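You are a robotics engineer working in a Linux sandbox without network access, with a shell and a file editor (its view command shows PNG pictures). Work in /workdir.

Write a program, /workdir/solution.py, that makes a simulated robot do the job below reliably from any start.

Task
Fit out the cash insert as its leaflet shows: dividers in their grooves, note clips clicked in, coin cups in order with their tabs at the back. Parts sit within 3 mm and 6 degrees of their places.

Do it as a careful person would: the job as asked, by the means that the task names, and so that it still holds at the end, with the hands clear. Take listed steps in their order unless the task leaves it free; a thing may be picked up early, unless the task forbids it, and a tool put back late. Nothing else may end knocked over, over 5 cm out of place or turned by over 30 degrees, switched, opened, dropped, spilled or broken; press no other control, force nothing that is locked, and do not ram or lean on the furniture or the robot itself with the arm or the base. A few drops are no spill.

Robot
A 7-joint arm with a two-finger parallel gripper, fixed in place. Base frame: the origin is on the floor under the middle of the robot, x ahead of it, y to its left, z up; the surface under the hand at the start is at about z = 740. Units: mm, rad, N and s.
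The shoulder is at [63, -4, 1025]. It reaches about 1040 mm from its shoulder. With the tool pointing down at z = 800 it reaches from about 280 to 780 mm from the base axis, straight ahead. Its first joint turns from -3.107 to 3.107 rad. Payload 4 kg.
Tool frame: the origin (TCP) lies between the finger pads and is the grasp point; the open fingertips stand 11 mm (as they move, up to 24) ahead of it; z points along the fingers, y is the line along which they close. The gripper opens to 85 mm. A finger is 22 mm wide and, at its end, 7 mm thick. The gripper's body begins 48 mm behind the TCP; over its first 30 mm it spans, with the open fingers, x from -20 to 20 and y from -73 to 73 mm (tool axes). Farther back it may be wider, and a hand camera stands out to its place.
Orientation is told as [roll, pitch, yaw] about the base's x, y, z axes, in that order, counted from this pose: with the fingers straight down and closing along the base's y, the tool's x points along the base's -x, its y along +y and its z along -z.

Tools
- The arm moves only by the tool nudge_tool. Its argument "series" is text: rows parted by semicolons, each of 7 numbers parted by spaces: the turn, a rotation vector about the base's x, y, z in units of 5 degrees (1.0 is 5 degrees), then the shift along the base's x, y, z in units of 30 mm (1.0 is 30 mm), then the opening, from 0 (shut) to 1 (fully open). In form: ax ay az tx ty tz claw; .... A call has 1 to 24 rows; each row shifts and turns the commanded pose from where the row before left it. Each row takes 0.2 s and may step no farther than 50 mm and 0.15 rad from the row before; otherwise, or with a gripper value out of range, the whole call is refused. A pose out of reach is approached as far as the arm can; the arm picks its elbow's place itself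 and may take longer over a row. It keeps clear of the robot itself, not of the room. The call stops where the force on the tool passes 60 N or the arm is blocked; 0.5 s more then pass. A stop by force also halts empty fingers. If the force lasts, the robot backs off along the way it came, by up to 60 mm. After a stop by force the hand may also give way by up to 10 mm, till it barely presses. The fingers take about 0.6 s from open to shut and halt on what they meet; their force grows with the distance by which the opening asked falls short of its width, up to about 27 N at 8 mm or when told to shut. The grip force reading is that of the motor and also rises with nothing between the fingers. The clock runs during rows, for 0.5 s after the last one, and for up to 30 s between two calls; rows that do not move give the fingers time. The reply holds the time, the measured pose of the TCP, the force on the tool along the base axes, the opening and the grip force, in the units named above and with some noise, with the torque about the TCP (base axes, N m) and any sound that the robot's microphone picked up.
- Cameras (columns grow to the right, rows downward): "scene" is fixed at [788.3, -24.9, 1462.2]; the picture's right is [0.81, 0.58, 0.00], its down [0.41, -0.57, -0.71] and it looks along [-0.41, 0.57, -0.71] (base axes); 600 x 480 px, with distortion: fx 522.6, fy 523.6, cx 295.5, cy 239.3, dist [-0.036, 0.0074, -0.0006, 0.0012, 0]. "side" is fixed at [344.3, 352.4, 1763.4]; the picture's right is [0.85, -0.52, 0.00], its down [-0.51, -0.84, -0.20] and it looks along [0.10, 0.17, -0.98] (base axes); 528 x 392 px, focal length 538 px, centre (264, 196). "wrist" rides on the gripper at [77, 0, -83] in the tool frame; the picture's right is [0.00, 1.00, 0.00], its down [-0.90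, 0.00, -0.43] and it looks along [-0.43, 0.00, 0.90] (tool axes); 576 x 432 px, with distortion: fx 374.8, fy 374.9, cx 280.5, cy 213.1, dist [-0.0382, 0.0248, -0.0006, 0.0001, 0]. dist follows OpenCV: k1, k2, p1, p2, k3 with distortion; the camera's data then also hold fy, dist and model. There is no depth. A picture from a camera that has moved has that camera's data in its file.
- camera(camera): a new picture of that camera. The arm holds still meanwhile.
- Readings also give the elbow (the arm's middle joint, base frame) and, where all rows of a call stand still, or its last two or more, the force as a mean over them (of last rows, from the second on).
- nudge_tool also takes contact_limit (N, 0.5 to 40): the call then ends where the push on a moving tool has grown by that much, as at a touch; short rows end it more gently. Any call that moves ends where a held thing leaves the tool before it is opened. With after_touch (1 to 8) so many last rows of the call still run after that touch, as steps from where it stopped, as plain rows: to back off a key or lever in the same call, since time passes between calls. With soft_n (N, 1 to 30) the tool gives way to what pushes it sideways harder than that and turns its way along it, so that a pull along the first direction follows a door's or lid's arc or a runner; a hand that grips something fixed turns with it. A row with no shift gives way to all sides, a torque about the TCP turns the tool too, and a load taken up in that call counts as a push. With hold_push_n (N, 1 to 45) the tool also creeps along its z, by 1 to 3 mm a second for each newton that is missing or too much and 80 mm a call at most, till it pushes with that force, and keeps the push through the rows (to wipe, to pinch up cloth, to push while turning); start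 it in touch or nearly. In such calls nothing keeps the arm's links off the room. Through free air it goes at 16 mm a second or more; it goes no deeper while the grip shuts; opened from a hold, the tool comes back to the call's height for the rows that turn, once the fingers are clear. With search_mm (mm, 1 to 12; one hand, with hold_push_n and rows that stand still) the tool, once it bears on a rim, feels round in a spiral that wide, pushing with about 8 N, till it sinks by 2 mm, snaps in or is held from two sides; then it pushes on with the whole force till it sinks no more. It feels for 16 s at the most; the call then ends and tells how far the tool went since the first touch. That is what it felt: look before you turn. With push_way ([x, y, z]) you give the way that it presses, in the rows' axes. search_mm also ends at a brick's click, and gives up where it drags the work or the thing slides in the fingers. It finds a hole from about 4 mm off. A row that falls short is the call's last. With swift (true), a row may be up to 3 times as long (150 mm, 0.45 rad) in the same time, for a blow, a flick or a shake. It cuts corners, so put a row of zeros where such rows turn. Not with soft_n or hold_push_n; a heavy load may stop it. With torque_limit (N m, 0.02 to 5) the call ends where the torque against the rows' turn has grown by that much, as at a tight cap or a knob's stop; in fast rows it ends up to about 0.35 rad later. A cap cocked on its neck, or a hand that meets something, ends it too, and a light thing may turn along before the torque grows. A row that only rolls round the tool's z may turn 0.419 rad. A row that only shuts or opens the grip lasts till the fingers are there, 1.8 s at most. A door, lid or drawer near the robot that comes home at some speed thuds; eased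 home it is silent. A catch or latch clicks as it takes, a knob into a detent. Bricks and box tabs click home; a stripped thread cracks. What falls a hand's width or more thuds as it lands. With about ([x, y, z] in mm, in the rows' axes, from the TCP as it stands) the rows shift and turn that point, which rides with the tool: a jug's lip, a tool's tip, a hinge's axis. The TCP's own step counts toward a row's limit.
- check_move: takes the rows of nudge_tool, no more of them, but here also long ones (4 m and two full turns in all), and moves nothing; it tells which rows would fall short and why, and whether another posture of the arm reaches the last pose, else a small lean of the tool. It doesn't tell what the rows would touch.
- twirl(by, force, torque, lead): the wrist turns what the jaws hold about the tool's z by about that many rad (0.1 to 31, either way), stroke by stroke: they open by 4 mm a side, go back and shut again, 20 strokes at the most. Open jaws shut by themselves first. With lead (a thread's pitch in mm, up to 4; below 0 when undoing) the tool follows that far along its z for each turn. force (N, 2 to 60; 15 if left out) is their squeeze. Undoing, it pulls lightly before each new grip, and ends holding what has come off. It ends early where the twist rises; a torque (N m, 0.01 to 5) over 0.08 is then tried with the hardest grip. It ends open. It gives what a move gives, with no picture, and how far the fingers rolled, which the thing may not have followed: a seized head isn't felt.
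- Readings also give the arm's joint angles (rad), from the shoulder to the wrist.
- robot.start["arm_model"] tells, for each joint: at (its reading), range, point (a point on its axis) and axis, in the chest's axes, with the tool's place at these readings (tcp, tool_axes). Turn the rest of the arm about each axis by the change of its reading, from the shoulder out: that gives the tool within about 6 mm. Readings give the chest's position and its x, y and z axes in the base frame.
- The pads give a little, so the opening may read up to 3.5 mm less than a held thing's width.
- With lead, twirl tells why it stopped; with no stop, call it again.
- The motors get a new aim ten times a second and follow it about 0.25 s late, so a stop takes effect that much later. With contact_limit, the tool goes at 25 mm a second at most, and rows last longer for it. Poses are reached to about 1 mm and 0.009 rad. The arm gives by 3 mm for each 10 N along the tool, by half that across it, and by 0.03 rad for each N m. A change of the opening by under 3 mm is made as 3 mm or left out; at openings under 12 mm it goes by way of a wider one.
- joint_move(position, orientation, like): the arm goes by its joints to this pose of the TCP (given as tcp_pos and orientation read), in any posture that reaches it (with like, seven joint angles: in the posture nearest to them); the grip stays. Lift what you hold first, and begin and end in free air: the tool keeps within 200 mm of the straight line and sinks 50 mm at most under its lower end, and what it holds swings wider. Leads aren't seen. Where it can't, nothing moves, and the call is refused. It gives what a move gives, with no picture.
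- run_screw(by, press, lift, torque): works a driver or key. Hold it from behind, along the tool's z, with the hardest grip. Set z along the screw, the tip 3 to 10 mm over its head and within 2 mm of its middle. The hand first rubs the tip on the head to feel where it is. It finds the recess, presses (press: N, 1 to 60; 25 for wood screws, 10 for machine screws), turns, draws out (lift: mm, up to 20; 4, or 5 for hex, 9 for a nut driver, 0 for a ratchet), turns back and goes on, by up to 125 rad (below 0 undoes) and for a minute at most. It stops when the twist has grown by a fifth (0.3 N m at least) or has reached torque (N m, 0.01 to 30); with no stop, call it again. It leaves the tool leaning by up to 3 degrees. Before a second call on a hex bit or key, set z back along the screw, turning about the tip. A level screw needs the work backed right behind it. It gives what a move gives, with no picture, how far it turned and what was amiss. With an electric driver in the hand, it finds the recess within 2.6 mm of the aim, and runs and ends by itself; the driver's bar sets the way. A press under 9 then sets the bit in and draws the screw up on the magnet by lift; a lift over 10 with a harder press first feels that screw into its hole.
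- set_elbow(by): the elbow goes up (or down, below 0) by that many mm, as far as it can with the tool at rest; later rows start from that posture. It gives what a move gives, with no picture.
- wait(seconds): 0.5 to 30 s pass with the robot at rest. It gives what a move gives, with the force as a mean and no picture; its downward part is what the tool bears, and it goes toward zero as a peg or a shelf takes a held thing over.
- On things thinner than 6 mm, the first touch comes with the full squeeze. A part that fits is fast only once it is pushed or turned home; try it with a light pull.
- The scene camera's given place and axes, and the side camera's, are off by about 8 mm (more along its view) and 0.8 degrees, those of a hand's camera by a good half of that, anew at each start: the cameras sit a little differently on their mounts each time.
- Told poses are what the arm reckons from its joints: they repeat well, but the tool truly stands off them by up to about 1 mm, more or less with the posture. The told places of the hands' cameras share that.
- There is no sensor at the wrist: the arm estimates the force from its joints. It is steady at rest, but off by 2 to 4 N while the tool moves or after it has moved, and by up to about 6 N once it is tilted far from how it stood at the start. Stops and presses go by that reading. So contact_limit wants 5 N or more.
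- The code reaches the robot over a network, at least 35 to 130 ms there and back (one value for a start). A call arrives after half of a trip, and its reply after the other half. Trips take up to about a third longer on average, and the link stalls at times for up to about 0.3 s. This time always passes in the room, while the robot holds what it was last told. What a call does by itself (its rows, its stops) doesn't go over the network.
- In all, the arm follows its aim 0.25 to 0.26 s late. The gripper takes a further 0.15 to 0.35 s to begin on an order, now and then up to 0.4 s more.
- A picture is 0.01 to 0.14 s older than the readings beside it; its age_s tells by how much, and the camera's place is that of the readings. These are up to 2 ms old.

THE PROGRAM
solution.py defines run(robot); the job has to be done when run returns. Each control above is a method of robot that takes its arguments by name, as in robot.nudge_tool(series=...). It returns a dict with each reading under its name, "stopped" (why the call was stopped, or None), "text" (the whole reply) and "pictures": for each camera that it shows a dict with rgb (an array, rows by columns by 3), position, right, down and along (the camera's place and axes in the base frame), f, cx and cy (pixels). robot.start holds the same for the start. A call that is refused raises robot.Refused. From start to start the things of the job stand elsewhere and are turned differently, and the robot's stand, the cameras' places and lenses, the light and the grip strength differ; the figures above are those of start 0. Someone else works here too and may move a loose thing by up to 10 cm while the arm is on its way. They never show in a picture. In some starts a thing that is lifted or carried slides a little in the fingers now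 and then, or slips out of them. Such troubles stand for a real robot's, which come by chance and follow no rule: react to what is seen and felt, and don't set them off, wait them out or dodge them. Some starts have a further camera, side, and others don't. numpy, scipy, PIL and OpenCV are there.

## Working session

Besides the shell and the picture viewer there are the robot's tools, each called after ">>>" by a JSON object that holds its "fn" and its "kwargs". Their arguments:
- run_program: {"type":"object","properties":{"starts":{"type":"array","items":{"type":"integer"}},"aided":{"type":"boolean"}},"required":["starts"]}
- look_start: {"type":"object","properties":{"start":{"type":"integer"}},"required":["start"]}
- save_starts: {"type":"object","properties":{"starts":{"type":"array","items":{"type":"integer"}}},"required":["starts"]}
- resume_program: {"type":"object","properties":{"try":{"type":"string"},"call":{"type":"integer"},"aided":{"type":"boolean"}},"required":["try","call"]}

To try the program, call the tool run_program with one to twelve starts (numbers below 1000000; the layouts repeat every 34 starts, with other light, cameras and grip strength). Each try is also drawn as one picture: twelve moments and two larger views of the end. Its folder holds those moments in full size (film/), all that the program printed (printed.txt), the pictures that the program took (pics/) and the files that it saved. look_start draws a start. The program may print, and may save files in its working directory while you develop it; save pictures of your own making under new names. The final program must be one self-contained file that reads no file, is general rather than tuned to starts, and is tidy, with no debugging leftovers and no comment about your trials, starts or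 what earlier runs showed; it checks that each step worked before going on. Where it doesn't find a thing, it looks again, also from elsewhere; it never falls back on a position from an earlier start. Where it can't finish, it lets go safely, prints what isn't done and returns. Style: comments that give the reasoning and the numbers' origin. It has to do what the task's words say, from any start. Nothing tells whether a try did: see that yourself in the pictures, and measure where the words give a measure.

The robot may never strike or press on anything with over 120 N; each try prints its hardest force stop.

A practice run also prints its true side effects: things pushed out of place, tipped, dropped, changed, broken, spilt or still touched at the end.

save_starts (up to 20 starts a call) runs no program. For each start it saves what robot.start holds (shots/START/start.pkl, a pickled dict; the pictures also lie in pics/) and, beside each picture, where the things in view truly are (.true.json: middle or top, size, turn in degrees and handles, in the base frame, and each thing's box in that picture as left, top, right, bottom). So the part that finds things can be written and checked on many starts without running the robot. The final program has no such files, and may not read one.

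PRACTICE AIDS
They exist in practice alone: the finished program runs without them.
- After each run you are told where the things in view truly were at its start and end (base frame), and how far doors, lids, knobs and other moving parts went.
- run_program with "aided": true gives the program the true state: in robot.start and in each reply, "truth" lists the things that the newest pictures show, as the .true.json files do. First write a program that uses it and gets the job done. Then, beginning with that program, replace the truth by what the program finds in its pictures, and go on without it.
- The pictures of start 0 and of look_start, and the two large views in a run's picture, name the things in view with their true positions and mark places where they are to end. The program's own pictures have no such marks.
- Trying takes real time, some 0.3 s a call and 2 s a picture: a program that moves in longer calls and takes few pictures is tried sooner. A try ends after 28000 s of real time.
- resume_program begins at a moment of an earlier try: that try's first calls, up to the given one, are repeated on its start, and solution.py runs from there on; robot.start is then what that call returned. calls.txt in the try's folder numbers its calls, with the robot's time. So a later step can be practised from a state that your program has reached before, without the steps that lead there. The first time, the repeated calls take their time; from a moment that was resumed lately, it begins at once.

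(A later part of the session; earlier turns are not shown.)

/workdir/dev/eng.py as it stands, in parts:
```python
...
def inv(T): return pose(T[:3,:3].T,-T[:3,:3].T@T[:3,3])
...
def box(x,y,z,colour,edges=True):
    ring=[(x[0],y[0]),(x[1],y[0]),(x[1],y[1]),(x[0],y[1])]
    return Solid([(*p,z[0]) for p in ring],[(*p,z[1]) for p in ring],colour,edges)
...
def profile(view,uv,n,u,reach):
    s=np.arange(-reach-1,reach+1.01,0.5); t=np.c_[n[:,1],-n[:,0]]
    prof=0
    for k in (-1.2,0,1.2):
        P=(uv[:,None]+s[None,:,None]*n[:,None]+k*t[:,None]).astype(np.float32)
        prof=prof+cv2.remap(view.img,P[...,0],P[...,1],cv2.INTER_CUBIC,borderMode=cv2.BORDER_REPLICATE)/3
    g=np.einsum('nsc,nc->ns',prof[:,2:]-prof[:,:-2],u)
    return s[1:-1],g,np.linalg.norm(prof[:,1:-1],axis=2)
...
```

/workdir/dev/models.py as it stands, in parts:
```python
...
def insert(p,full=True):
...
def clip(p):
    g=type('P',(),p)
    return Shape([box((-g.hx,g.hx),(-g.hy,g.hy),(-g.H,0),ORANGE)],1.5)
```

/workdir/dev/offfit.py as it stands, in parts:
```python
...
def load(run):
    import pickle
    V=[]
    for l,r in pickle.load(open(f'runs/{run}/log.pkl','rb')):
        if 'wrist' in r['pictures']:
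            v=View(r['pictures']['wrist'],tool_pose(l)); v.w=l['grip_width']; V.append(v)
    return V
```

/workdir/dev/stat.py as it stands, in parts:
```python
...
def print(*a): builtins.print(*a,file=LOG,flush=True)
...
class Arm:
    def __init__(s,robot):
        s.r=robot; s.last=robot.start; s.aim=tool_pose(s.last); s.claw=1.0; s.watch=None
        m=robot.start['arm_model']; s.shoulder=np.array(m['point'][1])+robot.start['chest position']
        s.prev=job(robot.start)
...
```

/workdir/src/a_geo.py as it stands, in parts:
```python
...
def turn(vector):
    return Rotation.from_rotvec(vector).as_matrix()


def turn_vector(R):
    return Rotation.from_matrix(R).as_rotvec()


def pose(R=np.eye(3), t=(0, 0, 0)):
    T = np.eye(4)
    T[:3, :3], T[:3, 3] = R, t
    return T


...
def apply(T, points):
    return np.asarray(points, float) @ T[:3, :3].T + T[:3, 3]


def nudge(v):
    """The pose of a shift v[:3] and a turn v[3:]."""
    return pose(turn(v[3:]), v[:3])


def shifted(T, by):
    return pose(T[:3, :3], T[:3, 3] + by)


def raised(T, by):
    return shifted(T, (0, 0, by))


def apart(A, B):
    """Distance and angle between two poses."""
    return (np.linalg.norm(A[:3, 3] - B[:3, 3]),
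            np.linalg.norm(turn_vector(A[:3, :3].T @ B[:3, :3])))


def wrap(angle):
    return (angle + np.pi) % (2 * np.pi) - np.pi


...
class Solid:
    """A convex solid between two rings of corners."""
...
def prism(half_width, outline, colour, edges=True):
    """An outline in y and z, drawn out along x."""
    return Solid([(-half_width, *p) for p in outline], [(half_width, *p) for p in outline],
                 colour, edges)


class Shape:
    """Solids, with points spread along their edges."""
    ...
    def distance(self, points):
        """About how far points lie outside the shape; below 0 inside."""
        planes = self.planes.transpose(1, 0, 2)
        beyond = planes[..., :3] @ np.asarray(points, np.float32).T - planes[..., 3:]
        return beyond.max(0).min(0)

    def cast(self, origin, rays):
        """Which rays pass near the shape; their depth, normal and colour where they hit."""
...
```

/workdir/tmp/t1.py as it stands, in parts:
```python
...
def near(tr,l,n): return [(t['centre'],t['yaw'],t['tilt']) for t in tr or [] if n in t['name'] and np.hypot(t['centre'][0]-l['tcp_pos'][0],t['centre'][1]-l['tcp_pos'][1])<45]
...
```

```bash
cd /workdir; cat > src/b_models.py <<'E'


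# Colours are RGB of faces that look up, in a picture balanced so that the insert is DARK.
DARK, CREAM, BENCH, TRAY = (88, 87, 87), (205, 200, 180), (150, 175, 150), (112, 113, 116)
STEEL, ORANGE, HIDDEN = (200, 200, 190), (235, 135, 60), (np.nan,) * 3
# The leaflet's order of the cups, from left to right.
CUP_COLOURS = {'white': (205, 202, 190), 'yellow': (190, 150, 25), 'green': (50, 125, 60),
               'blue': (50, 95, 165), 'red': (165, 45, 45)}

# The sizes below are those of the things themselves, measured in close wrist pictures.
GROOVES = [66.5 * k for k in (-1, 0, 1)]
SOCKETS = [66.55 * k for k in (-1.5, -0.5, 0.5, 1.5)]
BAYS = [53.2 * k for k in (-2, -1, 0, 1, 2)]
FLOOR, RAIL = 6.0, 40.0     # the insert's floor and its back rail, above the bench
TRAY_FLOOR = 4.0


def insert_shape():
    """The insert; its origin is on the bench under its middle."""
    solids = [box((-138, 138), (-123.4, 126.5), (0, FLOOR), DARK),
              box((-138, 138), (-126, -123.4), (0, 34), CREAM),
              box((-138, 138), (-123.4, -118.7), (0, 30), DARK),
              box((-133.2, 133.2), (-44.1, -36.8), (0, 32), DARK),
              box((-138, 138), (99.6, 109), (0, RAIL), DARK),
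              box((-138, 138), (117.4, 126.5), (0, RAIL), DARK)]
    xs = [-138] + [x + side for x in SOCKETS for side in (-7.2, 7.2)] + [138]
    solids += [box(x, (109, 117.4), (0, RAIL), DARK) for x in zip(xs[::2], xs[1::2])]
    solids += [box((x - 7.2, x + 7.2), (109, 117.4), (0, 28), (44, 43, 43), False)
               for x in SOCKETS]
    solids += [box((x + 25.8, x + 27.4), (-118.7, -44.1), (0, 12.8), DARK) for x in BAYS[:-1]]
    for side in (-1, 1):
        solids.append(box((side * 133.15, side * 137.85), (-123.4, 99.6), (0, RAIL), DARK))
        solids += [box((x + side * 3.7, x + side * 5.25), y, (0, 32.3), DARK)
                   for x in GROOVES for y in ((-36.8, -30.3), (93.1, 99.6))]
    return Shape(solids)


def cup_shape(colour):
    """A cup with slightly flaring walls and its tab; the origin is under its middle."""
    solids = [box((-22, 22), (-33, 33), (0, 2), tuple(0.8 * c for c in colour), False),
              box((-16.6, 16.6), (32.6, 35.2), (29, 50), colour)]
    rings = ((22.7, 34.4, 0), (24.75, 36, 30))
    for s in (-1, 1):
        solids.append(Solid(*[[(s * x, 2 - y, z), (s * x, y - 2, z), (s * (x - 2.6), y - 2, z),
                               (s * (x - 2.6), 2 - y, z)] for x, y, z in rings], colour))
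        solids.append(Solid(*[[(2 - x, s * y, z), (x - 2, s * y, z), (x - 2, s * (y - 2.6), z),
                               (2 - x, s * (y - 2.6), z)] for x, y, z in rings], colour))
    return Shape(solids, 2.0)


INSERT = insert_shape()
INSERT_BODY = Shape([box((-138, 138), (-126, 126), (0, RAIL), DARK)])
# A divider's origin is the middle of its lower edge.
DIVIDER = Shape([prism(1.41, [(67.5, 0), (67.5, 36), (45.3, 50), (-45.3, 50), (-67.5, 36),
                              (-67.5, 0)], STEEL)], 2.0)
# A clip's origin is the middle of its head's underside, where the peg begins.
CLIP = Shape([box((-11.6, 11.6), (-9.6, 9.6), (0, 18), ORANGE)], 1.5)
CUP_BODY = Shape([box((-24, 24), (-35, 35), (0, 30), DARK), box((-17, 17), (32, 35), (30, 50), DARK)])


def fingertip(width):
    """How far the fingertips stand ahead of the TCP: 24 mm shut, 11 mm open."""
    share = width / 85
    return 24.3 - 13.3 * (0.75 * share ** 2 + 0.25 * share ** 6)


def finger_shape(width):
    """The fingers in the tool frame, a little too large: what they cover is not used."""
    def ring(side, x, thick, z):
        inner = side * (width / 2 - 0.7)
        return [(-x, inner, z), (x, inner, z), (x, inner + side * thick, z),
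                (-x, inner + side * thick, z)]
    tip = fingertip(width)
    return Shape([Solid(ring(side, *a), ring(side, *b), HIDDEN) for side in (-1, 1)
                  for a, b in (((12.5, 11, tip + 1.5), (12.5, 21, tip - 37)),
                               ((16, 31, tip - 35), (22, 61, tip - 80)))], 50)
E
cat > src/c_vision.py <<'E'


# ---------------------------------------------------------------- seeing

class View:
    """A picture with its camera. mount corrects the told camera pose, gain the colours."""

    def __init__(self, picture, mount=np.eye(4), gain=1.0, fingers=()):
        self.image = cv2.GaussianBlur(picture['rgb'].astype(np.float32), (0, 0), 0.6)
        self.image *= np.float32(gain)
        u, _, vt = np.linalg.svd(np.array([picture['right'], picture['down'], picture['along']]).T)
        self.camera = pose(u @ vt, picture['position']) @ mount
        self.focal = np.array([picture['f'], picture.get('fy', picture['f'])])
        self.centre = np.array([picture['cx'], picture['cy']])
        self.dist = np.array(picture.get('dist', np.zeros(5)), float)
        self.fingers = list(fingers)

    def pixel(self, points):
        """Pixels of points given in the camera's frame."""
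        z = np.maximum(points[..., 2], 1.0)
        x, y = points[..., 0] / z, points[..., 1] / z
        k1, k2, p1, p2, k3 = self.dist
        r = np.minimum(x * x + y * y, 2.0)
        g = 1 + r * (k1 + r * (k2 + r * k3))
        return np.stack([x * g + 2 * p1 * x * y + p2 * (r + 2 * x * x),
                         y * g + p1 * (r + 2 * y * y) + 2 * p2 * x * y], -1) * self.focal + self.centre

    def project(self, points):
        return self.pixel(apply(inv(self.camera), points))

    def render(self, rays, scene, ground):
        """Depth and colour along rays. Light comes from above: walls are half as bright."""
        depth = np.full(len(rays), np.inf)
        colour = np.tile(np.array(ground, float), (len(rays), 1))
        for shape, T in scene + self.fingers:
            M = inv(T) @ self.camera
            ray, hit, normal, paint = shape.cast(M[:3, 3], rays @ M[:3, :3].T)
            first = hit < depth[ray]
            depth[ray[first]] = hit[first]
            colour[ray[first]] = paint[first] * (0.5 + 0.5 * np.clip(normal[first] @ T[2, :3], 0, 1))[:, None]
        return depth, colour

    def edges(self, shape, T, others, ground):
        """The shape's edge points that should show a clean step of colour.

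        Gives the points, their pixels, the pixel direction across each edge and the step.
        """
        M = inv(self.camera) @ T
        Q = apply(M, shape.points)
        uv = self.pixel(Q)
        along = self.pixel(Q + 0.5 * shape.ways @ M[:3, :3].T) - uv
        length = np.linalg.norm(along, axis=1)
        limit = np.array(self.image.shape[1::-1]) - 5
        i = np.flatnonzero((Q[:, 2] > 30) & (uv > 4).all(1) & (uv < limit).all(1)
                           & (length * Q[:, 2] / self.focal[0] > 0.15))
        across = np.c_[-along[i, 1], along[i, 0]] / length[i, None]
        aside = np.c_[across / self.focal, np.zeros(len(i))]
        # Four rays astride the edge: the outer ones show whether another edge is too near.
        rays = np.vstack([Q[i] / Q[i, 2:] + gap * aside for gap in (-1.5, -0.05, 0.05, 1.5)])
        depth, colour = self.render(rays, [(shape, T)] + others, ground)
        depth, colour = depth.reshape(4, -1), colour.reshape(4, -1, 3)
        before, size, after = np.linalg.norm(np.diff(colour, axis=0), axis=2)
        clean = ((np.abs(depth[1:3].min(0) - Q[i, 2]) < 0.7)
                 & (size > 0.11 * np.linalg.norm(colour[1] + colour[2], axis=1))
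                 & (before < 0.3 * size) & (after < 0.3 * size))
        step = (colour[2] - colour[1])[clean] / size[clean, None]
        return apply(T, shape.points[i[clean]]), uv[i[clean]], across[clean], step

    def match(self, uv, across, step, reach):
        """How many pixels across each edge the picture shows its step, and how strongly."""
        s = np.arange(-reach - 1, reach + 1.01, 0.5)
        profile = 0
        for aside in (-1.2, 0, 1.2):
            at = (uv + aside * across[:, ::-1] * (1, -1))[:, None] + s[:, None] * across[:, None]
            profile += cv2.remap(self.image, at.astype(np.float32), None, cv2.INTER_CUBIC,
                                 borderMode=cv2.BORDER_REPLICATE) / 3
        slope = np.einsum('nsc,nc->ns', profile[:, 2:] - profile[:, :-2], step)
        contrast = slope / (np.linalg.norm(profile[:, 1:-1], axis=2) + 40)
        peak = (slope[:, 1:-1] >= slope[:, :-2]) & (slope[:, 1:-1] > slope[:, 2:])
        merit = (peak * np.sqrt(np.maximum(contrast[:, 1:-1], 0))
                 * np.exp(-0.5 * (s[2:-2] / (0.8 * reach)) ** 2))
        row, best = np.arange(len(uv)), merit.argmax(1) + 1
        a, b, c = (slope[row, best + k] for k in (-1, 0, 1))
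        offset = s[best + 1] + 0.25 * (a - c) / np.minimum(a - 2 * b + c, -1e-6)
        return np.clip(offset, -reach, reach), contrast[row, best] * (merit.max(1) > 0)

    def measure(self, shape, T, others, ground, reach):
        """Edge points, how their pixels move with them, their offsets, weights and hits."""
        points, uv, across, step = self.edges(shape, T, others, ground)
        if not len(points):
            return points, points, *np.zeros((3, 0))
        offset, contrast = self.match(uv, across, step, reach)
        pull = np.stack([((self.project(points + 0.01 * e) - uv) * across).sum(1) / 0.01
                         for e in np.eye(3)], 1)
        # An edge counts in full from 6 % contrast; far ones count less, as they may be others.
        firm = np.minimum(contrast / 0.06, 1) ** 2
        return (points, pull, offset, firm / (1 + (offset / max(0.5, reach / 4)) ** 2) ** 2,
                firm * np.exp(-0.5 * (offset / 0.8) ** 2))


def jacobian(points, pull, frame):
    """Pixel offsets for each of the six small motions of a frame."""
    pull = pull @ frame[:3, :3]
    return np.c_[pull, np.cross(apply(inv(frame), points), pull)]


def fit(views, shape, start, spread, others=(), ground=TRAY, reaches=(6, 4, 3, 2, 2), frame=None):
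    """Fits a shape's edges to the views; gives its pose and the share of edges that agree.

    spread is how far the pose may be off in each of the six motions of frame.
    """
    frame = start if frame is None else frame
    stiffness = 1 / np.array(spread, float) ** 2
    change, T, hits = np.zeros(6), start, []
    for reach in reaches:
        found = zip(*[view.measure(shape, T, list(others), ground, reach) for view in views])
        points, pull, offset, weight, hits = map(np.concatenate, found)
        J = jacobian(points, pull, frame @ nudge(change))
        change += np.linalg.solve(J.T @ (J * weight[:, None]) + np.diag(stiffness),
                                  J.T @ (weight * offset) - stiffness * change)
        T = frame @ nudge(change) @ inv(frame) @ start
    return T, np.sum(hits) / (len(hits) + 8)


def best_fit(views, shape, starts, *args, **kwargs):
    return max((fit(views, shape, start, *args, **kwargs) for start in starts),
               key=lambda found: found[1])


def calibrate(views, start):
    """Finds the wrist camera's true mount and the insert's pose together.

    The mount is off by some 5 mm and 0.01 rad; each arm pose by about 0.2 mm more.
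    """
    told = [view.camera for view in views]
    stiffness = 1 / np.r_[[5] * 3, [0.01] * 3, 30, 30, 0.5, 1e-4, 1e-4, 1,
                          ([0.2] * 3 + [5e-4] * 3) * len(views)] ** 2
    x = np.zeros(len(stiffness))
    for reach in (14, 12, 10, 8, 6, 4, 3, 2, 2):
        H, g, T = np.diag(stiffness), -stiffness * x, start @ nudge(x[6:12])
        for k, view in enumerate(views):
            own = slice(12 + 6 * k, 18 + 6 * k)
            view.camera = told[k] @ nudge(x[:6]) @ nudge(x[own])
            points, pull, offset, weight, _ = view.measure(INSERT, T, [], BENCH, reach)
            J = np.zeros((len(points), len(x)))
            J[:, :6] = J[:, own] = -jacobian(points, pull, view.camera)
            J[:, 6:12] = jacobian(points, pull, T)
            H += J.T @ (J * weight[:, None])
            g += J.T @ (weight * offset)
        x += np.linalg.solve(H, g)
    return nudge(x[:6]), start @ nudge(x[6:12])


def search(views, paint, body, rests, centre, radius, cell, count, yaws=72):
    """Coarse poses of a thing that lies within radius of centre, the likeliest first.

    paint(view) tells from 0 to 1 how much each pixel looks like the thing. Laid onto level
    planes, the least of all views is high only where the thing can be. Its cross-sections
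    are slid over these planes at each yaw: inside should be high, a ring round it low.
    rests lists the ways in which it may lie, each with the heights of the planes.
    """
    def grid(half):
        line = np.arange(-half, half + 1) * float(cell)
        return np.stack(np.meshgrid(line, line, [0.0]), -1)[:, :, 0]

    ground = grid(int(radius / cell)) + centre
    patch = grid(int(np.linalg.norm(body.corners, axis=1).max() / cell) + 6)
    maps = [paint(view).astype(np.float32) for view in views]
    best, which, poses = np.full(ground.shape[:2], -np.inf), np.zeros(ground.shape[:2], int), []
    for rest, heights in rests:
        planes = [np.nan_to_num(np.fmin.reduce(
            [cv2.remap(picture, view.project(ground + (0, 0, z)).astype(np.float32), None,
                       cv2.INTER_LINEAR, borderValue=np.nan) for view, picture in zip(views, maps)]),
            nan=0.2) for z in heights]
        for yaw in np.arange(yaws) * 2 * np.pi / yaws:
            T = pose(turn([0, 0, yaw])) @ rest
            outside = [body.distance(apply(inv(T), patch.reshape(-1, 3) + (0, 0, z))) > cell / 2
                       for z in heights]
            away = np.array([cv2.distanceTransform(o.reshape(patch.shape[:2]).astype(np.uint8),
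                                                   cv2.DIST_L2, 3) for o in outside])
            inside, ring = away == 0, (away > 1.5) & (away < 5)
            kernels = (inside / inside.sum() - ring / ring.sum()).astype(np.float32)
            score = sum(cv2.filter2D(plane, -1, kernel, borderType=cv2.BORDER_REPLICATE)
                        for plane, kernel in zip(planes, kernels))
            which[score > best] = len(poses)
            best = np.maximum(best, score)
            poses.append(T)
    found = []
    while len(found) < count and best.max() > 0.15:
        i = np.unravel_index(best.argmax(), best.shape)
        found.append(shifted(poses[which[i]], ground[i]))
        found[-1] = (found[-1], best[i])  #D
        found[-1] = found[-1][0] if not getattr(search, 'debug', 0) else found[-1]  #D
        best[np.linalg.norm(ground - ground[i], axis=2) < 12 * cell] = -np.inf
    return found


def darkness(view):
    """The insert is about half as bright as most of what lies round it."""
    grey = np.log(view.image.mean(2) + 8)
    return np.clip((np.median(grey) - grey) / 0.7, 0, 1)
E
cat > tmp/ti.py <<'E'
import sys,pickle,json,time
for f in 'a_geo b_models c_vision'.split(): exec(open(f'src/{f}.py').read())
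for s in range(34):
    st=pickle.load(open(f'shots/{s}/start.pkl','rb'))
    tr=[t for n in ('scene','wrist') for t in json.load(open(f'shots/{s}/pics/000_{n}.true.json'))['things'] if 'spare' in t['name']][0]
    line=f'{s:2d} '; t0=time.time()
    for n,p in st['pictures'].items():
        if n=='wrist': continue
        v=View(p)
        c=search([v],darkness,INSERT_BODY,[(np.eye(4),[20])],np.array([*st['tcp_pos'][:2],740]),700,8,4,72)
        c=[best_fit([v],INSERT,[T@pose(turn([0,0,k*np.pi/2])) for k in range(4)],(30,30,15,.01,.01,.2),ground=BENCH,reaches=(10,8,6,4,3,2)) for T in c]
        c.sort(key=lambda x:-x[1])
        d=[np.linalg.norm(T[:2,3]-tr['centre'][:2]) for T,_ in c]; k=int(np.argmin(d))
        line+=f" | {n} rank{k} d{d[k]:4.0f} s{c[k][1]:.2f} other{c[1 if k==0 else 0][1]:.2f} yaw{(np.degrees(np.arctan2(c[k][0][1,0],c[k][0][0,0]))-tr['yaw']+180)%360-180:4.0f}"
    print(line, '%.1f'%(time.time()-t0))
E
python3 tmp/ti.py
```

```text
 0  | scene rank0 d  11 s0.85 other0.28 yaw  -1 | side rank0 d   9 s0.77 other0.44 yaw  -1 4.7
 1  | scene rank0 d  10 s0.51 other0.37 yaw   1 | side rank0 d  13 s0.86 other0.19 yaw   1 4.6
 2  | scene rank0 d  30 s0.67 other0.33 yaw  -1 | side rank0 d   4 s0.87 other0.41 yaw  -0 4.8
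 3  | scene rank0 d  28 s0.70 other0.25 yaw   0 | side rank0 d  24 s0.61 other0.40 yaw-180 4.8
 4  | scene rank0 d  21 s0.78 other0.32 yaw  -1 | side rank1 d  24 s0.35 other0.36 yaw   4 4.6
 5  | scene rank0 d  17 s0.53 other0.32 yaw -89 | side rank0 d   3 s0.91 other0.37 yaw  -0 4.9
 6  | scene rank0 d  32 s0.51 other0.36 yaw -90 | side rank0 d   8 s0.85 other0.34 yaw   0 4.9
 7  | scene rank0 d  22 s0.79 other0.34 yaw   1 | side rank0 d  21 s0.46 other0.29 yaw-180 5.1
 8  | scene rank0 d  16 s0.80 other0.33 yaw  -1 | side rank0 d   8 s0.76 other0.45 yaw  -0 4.4
 9  | scene rank0 d  47 s0.63 other0.34 yaw  -1 | side rank0 d  12 s0.88 other0.33 yaw   0 4.7
10  | scene rank0 d  22 s0.77 other0.19 yaw  -0 | side rank0 d  12 s0.42 other0.31 yaw-180 4.6
11  | scene rank0 d  15 s0.47 other0.25 yaw   1 | side rank1 d  26 s0.49 other0.60 yaw  92 4.4
12  | scene rank0 d   9 s0.48 other0.26 yaw  -3 | side rank0 d  12 s0.75 other0.24 yaw   1 4.6
13  | scene rank0 d  25 s0.50 other0.34 yaw -90 | side rank0 d  13 s0.58 other0.25 yaw  -1 4.1
14  | scene rank0 d   9 s0.73 other0.25 yaw  -1 | side rank0 d  11 s0.73 other0.35 yaw  -1 4.5
15  | scene rank0 d   9 s0.80 other0.31 yaw   0 | side rank0 d   5 s0.86 other0.43 yaw  -0 4.0
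16  | scene rank0 d  11 s0.53 other0.27 yaw  -1 | side rank0 d   5 s0.74 other0.24 yaw  -0 4.2
17  | scene rank0 d  14 s0.76 other0.31 yaw   1 | side rank0 d   4 s0.72 other0.32 yaw  -0 4.4
18  | scene rank0 d   5 s0.35 other0.29 yaw   4 | side rank0 d   8 s0.60 other0.36 yaw 180 4.1
19  | scene rank0 d  21 s0.77 other0.27 yaw  -1 | side rank1 d  20 s0.54 other0.57 yaw 180 3.9
20  | scene rank0 d 201 s0.33 other0.27 yaw   9 | side rank0 d   4 s0.76 other0.30 yaw   0 4.2
21  | scene rank0 d  18 s0.81 other0.32 yaw   1 | side rank0 d   4 s0.88 other0.29 yaw   0 4.4
22  | scene rank0 d  15 s0.86 other0.23 yaw  -0 | side rank3 d 179 s0.20 other0.29 yaw  88 4.2
23  | scene rank0 d  16 s0.77 other0.22 yaw   1 | side rank0 d   5 s0.85 other0.36 yaw   0 3.8
24  | scene rank0 d   8 s0.84 other0.28 yaw   0 | side rank0 d  37 s0.57 other0.37 yaw  91 3.8
25  | scene rank0 d  28 s0.58 other0.25 yaw   0 | side rank0 d  11 s0.77 other0.39 yaw  -0 4.0
26  | scene rank0 d   9 s0.81 other0.29 yaw  -1 | side rank0 d  44 s0.36 other0.14 yaw-180 4.0
27  | scene rank0 d  15 s0.91 other0.38 yaw  -0 | side rank2 d  24 s0.23 other0.42 yaw-170 3.8
28  | scene rank1 d  20 s0.39 other0.40 yaw-180 | side rank0 d  16 s0.79 other0.18 yaw   0 3.7
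29  | scene rank0 d  15 s0.56 other0.29 yaw   2 | side rank0 d   7 s0.88 other0.28 yaw   1 3.8
30  | scene rank0 d  25 s0.92 other0.40 yaw  -0 | side rank0 d   3 s0.89 other0.35 yaw  -0 3.9
31  | scene rank0 d   8 s0.54 other0.30 yaw  -0 | side rank1 d 195 s0.22 other0.22 yaw-153 4.2
32  | scene rank0 d  12 s0.51 other0.37 yaw  -1 | side rank0 d  69 s0.30 other0.27 yaw -87 3.6
33  | scene rank0 d  43 s0.52 other0.23 yaw  -0 | side rank0 d   6 s0.89 other0.24 yaw  -1 4.1
```

```bash
cd /workdir; cat > src/d_arm.py <<'E'


# ---------------------------------------------------------------- the arm

# Fingers down, closing along x, with the wrist camera on the side of +y.
DOWN = np.array([[0, 1.0, 0], [1, 0, 0], [0, 0, -1]])
CAMERA_AT, CAMERA_LOOKS = np.array([77, 0, -83.0]), np.array([-0.43, 0, 0.903])
STRAIGHT_DOWN = 0.44    # the lean of the hand at which its camera looks straight down
# From the arm's model: the wrist's centre lies 309.5 mm behind the TCP, and the links
# before it span 735 mm; 712 keeps the elbow a little bent.
WRIST, SPAN = (0, 0, -309.5), 712


def hand(yaw, lean):
    """The hand with its camera on the back side of a thing at yaw, leaning its tips that way."""
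    return turn([0, 0, yaw]) @ turn([lean, 0, 0]) @ DOWN


class Arm:
    def __init__(self, robot):
        self.robot, self.now = robot, robot.start
        self.shoulder = np.add(robot.start['arm_model']['point'][1], robot.start['chest position'])
        self.opening = 85.0
        self.mount, self.gain = np.eye(4), 1.0
        self.heard = ''

    @property
    def tool(self):
        R = Rotation.from_euler('xyz', self.now['orientation']).as_matrix()
        return pose(R @ np.diag([-1.0, 1, -1]), self.now['tcp_pos'])

    @property
    def width(self):
        return self.now['grip_width']

    def reaches(self, T):
        return np.linalg.norm(apply(T, WRIST) - self.shoulder) < SPAN

    def outward(self, point):
        """The yaw at which a thing at this point has its back away from the robot."""
        x, y = point[:2] - self.shoulder[:2]
        return np.arctan2(-x, y)

    def move(self, *goals, step=45, opening=None, rest=1, **options):
        """Goes in straight lines through the goals, then rests so many rows.

        Gives the reason for a stop, or None.
        """
        if opening is not None:
            self.opening = opening
        rows, at = [], self.tool
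        for goal in goals:
            shift, spin = goal[:3, 3] - at[:3, 3], turn_vector(goal[:3, :3] @ at[:3, :3].T)
            count = int(max(np.linalg.norm(shift) / step, np.linalg.norm(spin) / 0.14)) + 1
            rows += [np.r_[spin / np.radians(5), shift / 30] / count] * count
            at = goal
        rows += [np.zeros(6)] * rest
        for first in range(0, len(rows), 24):
            series = '; '.join(' '.join(f'{v:.4f}' for v in (*row, self.opening / 85))
                               for row in rows[first:first + 24])
            self.now = self.robot.nudge_tool(series=series, **options)
            self.heard += str(self.now.get('heard', ''))
            if self.now['stopped']:
                break
        return self.now['stopped']

    def rise(self, by, **options):
        return self.move(raised(self.tool, by), **options)

    def unwind(self, goal):
        """Goes to goal by the joints, into the posture with the elbow up and the wrist unwound."""
        like = [self.outward(goal[:3, 3]) + np.pi / 2, 0.4, 0, 1.3, 0, 1.1, 0]
        angles = Rotation.from_matrix(goal[:3, :3] @ np.diag([-1.0, 1, -1])).as_euler('xyz')
        try:
            self.now = self.robot.joint_move(position=goal[:3, 3].tolist(),
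                                             orientation=angles.tolist(), like=like)
        except self.robot.Refused:
            log('joint_move refused')  #D
            self.move(goal)

    def travel(self, goal, height, **options):
        """Goes to goal with the TCP at least at this height on the way; tells if it arrived."""
        here = self.tool
        start, end = (raised(T, max(0, height - T[2, 3])) for T in (here, goal))
        # The last joint ends where the camera faces the robot, so the hand never turns through
        # there: half way it has the mean of its two turns, counted from outward.
        spins = [wrap(np.arctan2(-T[0, 0], T[1, 0]) - self.outward(T[:3, 3])) for T in (start, end)]
        middle = (start[:3, 3] + end[:3, 3]) / 2
        way = [start] if start[2, 3] > here[2, 3] + 3 else []
        if abs(spins[0] - spins[1]) > 2:
            way.append(pose(hand(self.outward(middle) + np.mean(spins), 0.2), middle))
        way += [end, goal] if end[2, 3] > goal[2, 3] else [goal]
        if self.move(*way, **options):
            return False
        if not self.at(goal):
            log('fell short', apart(self.tool, goal), self.now['text'][:300])  #D
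            self.unwind(end)
            self.move(goal)
        return self.at(goal)

    def at(self, goal):
        distance, angle = apart(self.tool, goal)
        return distance < 5 and angle < 0.05

    def viewpoint(self, point, distance, spin=0.0, lean=STRAIGHT_DOWN):
        """A pose in reach from which the camera sees point; spin is counted from outward."""
        yaw = self.outward(point)
        for further in np.arange(0, 0.8, 0.05):
            R = hand(yaw, further) @ DOWN.T @ hand(spin, lean)
            T = pose(R, point - R @ (CAMERA_AT + distance * CAMERA_LOOKS))
            if self.reaches(T):
                break
        return T

    def look(self):
        picture = self.robot.camera(camera='wrist')['pictures']['wrist']
        return View(picture, self.mount, self.gain, [(finger_shape(self.width), self.tool)])
E
cat > src/e_job0.py <<'E'


# ---------------------------------------------------------------- the job

class Unfinished(Exception):
    """The job can't go on."""


class Job:
    def __init__(self, robot):
        self.robot, self.arm = robot, Arm(robot)
        self.bench = 740.0      # the stated height; the calibration makes it exact
        self.insert = None
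        self.seated = {}

    def look_from(self, goal):
        self.arm.travel(goal, self.bench + 150)
        return self.arm.look()

    def spot_insert(self, view, centre, radius, cell, count):
        """The likeliest poses of the insert in one picture, each with its share of edges."""
        found = search([view], darkness, INSERT_BODY, [(np.eye(4), [20])],
                       np.r_[centre[:2], self.bench], radius, cell, count)
        # Its outline is nearly square: only its inner walls tell which side is the back.
        return [best_fit([view], INSERT, [T @ pose(turn([0, 0, k * np.pi / 2])) for k in range(4)],
                         (30, 30, 10, 0.01, 0.01, 0.2), ground=BENCH,
                         reaches=(12, 10, 8, 6, 4, 3, 2)) for T in found]

    def find_insert(self):
        """Finds the insert, and with it the wrist camera's mount and colour balance."""
        arm = self.arm
        home = arm.tool[:3, 3]
        guesses = [guess for name, picture in self.robot.start['pictures'].items() if name != 'wrist'
                   for guess in self.spot_insert(View(picture), home, 700, 8, 4)]
        places = [T[:3, 3] for T, _ in sorted(guesses, key=lambda guess: -guess[1])
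                  if 350 < np.linalg.norm(T[:2, 3]) < 850][:3]
        # Failing those, the hand looks round from where it began.
        places += [turn([0, 0, angle]) @ home * (1, 1, 0) / np.linalg.norm(home[:2]) * 550
                   for angle in (0, 0.5, -0.5, 1, -1)]
        if arm.now['joint angles'][1] < 0:
            # With the shoulder turned over, the third joint would run into its limit.
            arm.unwind(arm.viewpoint(np.r_[places[0][:2], self.bench], 450))
        for place in places:
            view = self.look_from(arm.viewpoint(np.r_[place[:2], self.bench], 450))
            found = self.spot_insert(view, place, 300, 5, 2)
            log('spot', place, [(show(T), round(s, 2)) for T, s in found])  #D
            T, share = max(found, key=lambda guess: guess[1], default=(None, 0))
            if share < 0.4:
                continue
            T = pose(turn([0, 0, np.arctan2(T[1, 0], T[0, 0])]), np.r_[T[:2, 3], self.bench])
            middle = apply(T, INSERT.middle)
            views = [view] + [self.look_from(arm.viewpoint(middle, 300, spin, 0.1)) for spin in (1.2, -1.2)]
            mount, T = calibrate(views, T)
            shares = [fit([view], INSERT, T, [1e-4] * 6, ground=BENCH, reaches=[2])[1] for view in views]
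            log('calib', mount[:3, 3], np.degrees(turn_vector(mount[:3, :3])), show(T), np.array(shares))  #D
            if min(shares) > 0.5:
                rail = apply(T, [(x, y, RAIL) for x in range(-130, 130, 3) for y in (104, 122)])
                seen = [cv2.remap(view.image, view.project(rail[None]).astype(np.float32), None,
                                  cv2.INTER_LINEAR, borderMode=cv2.BORDER_REPLICATE)[0] for view in views]
                log('rail', [np.median(s, axis=0) for s in seen])  #D
                arm.mount, arm.gain = mount, DARK / np.median(np.vstack(seen), axis=0)
                self.insert, self.bench = T, T[2, 3]
                return
        raise Unfinished('the insert was not found')

    def work(self):
        self.find_insert()
        arm = self.arm
        along = turn([0, 0, arm.outward(self.insert[:3, 3])])[:, 0]
        for d in (350, 170, -170, -350):
            self.look_from(arm.viewpoint(self.insert[:3, 3] + d * along, 430))
        save(mount=arm.mount, gain=arm.gain, insert=self.insert)


def run(robot):
    Job(robot).work()
E
cat > src/z_dev.py <<'E'


# ---- development wrapper
import pickle, time, traceback
np.set_printoptions(suppress=True, linewidth=220, precision=2)
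_LOG = None; _REC = []; _SAVED = {}
_NAMES = ('spare cash insert', 'note divider', 'note clip', 'coin cup')
def log(*a): print(*a, file=_LOG, flush=True)
def save(**k): _SAVED.update(k)
def show(T): return '%s %s' % (T[:3, 3].round(1), Rotation.from_matrix(T[:3, :3]).as_euler('xyz', degrees=True).round(1))
class _Proxy:
    def __init__(s, r): s.r = r; s.start = r.start; s.Refused = r.Refused; s.n = 0; _REC.append(('start', {}, r.start))
    def __getattr__(s, name):
        def call(**k):
            s.n += 1
            try: out = getattr(s.r, name)(**k)
            except s.Refused as e:
                log('   REFUSED', name, e); _REC.append((name, k, None)); raise
            keep = dict(out)
            if name != 'camera': keep.pop('pictures', None)
            _REC.append((name, k, keep))
            if name != 'camera':
                o = {a: b for a, b in k.items() if a != 'series'}
                log('   #%d t%.0f' % (s.n, out['clock']), out['tcp_pos'], 'F', out['wrist_force'], 'w', out['grip_width'], out['grip_force'], o or '', (out['stopped'] or '')[:230], out.get('heard', ''))
            else: log('   #%d pic' % s.n)
            return out
        return call
_run = run
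def run(robot):
    global _LOG
    _LOG = open('log.txt', 'w'); t0 = time.process_time()
    try: _run(_Proxy(robot))
    except Exception:
        log(traceback.format_exc()); print(traceback.format_exc()[-600:])
    finally:
        log('cpu', time.process_time() - t0)
        if not getattr(robot, 'replay', 0): pickle.dump((_REC, _SAVED), open('log.pkl', 'wb'))
E
cat > mk.py <<'E'
import sys
parts=['a_geo','b_models','c_vision','d_arm']+[sys.argv[1]]
final=len(sys.argv)>2
s=''.join(open(f'src/{p}.py').read() for p in parts)
if final: s=''.join(l for l in s.splitlines(True) if not l.rstrip().endswith('#D'))
else: s+=open('src/z_dev.py').read()
open('solution.py','w').write(s)
compile(s,'solution.py','exec')
E
python3 mk.py e_job0; du -sh runs; df -h . | tail -1
```

```text
248M	runs
/dev/vda        252G  1.8G   80G   3% /
```

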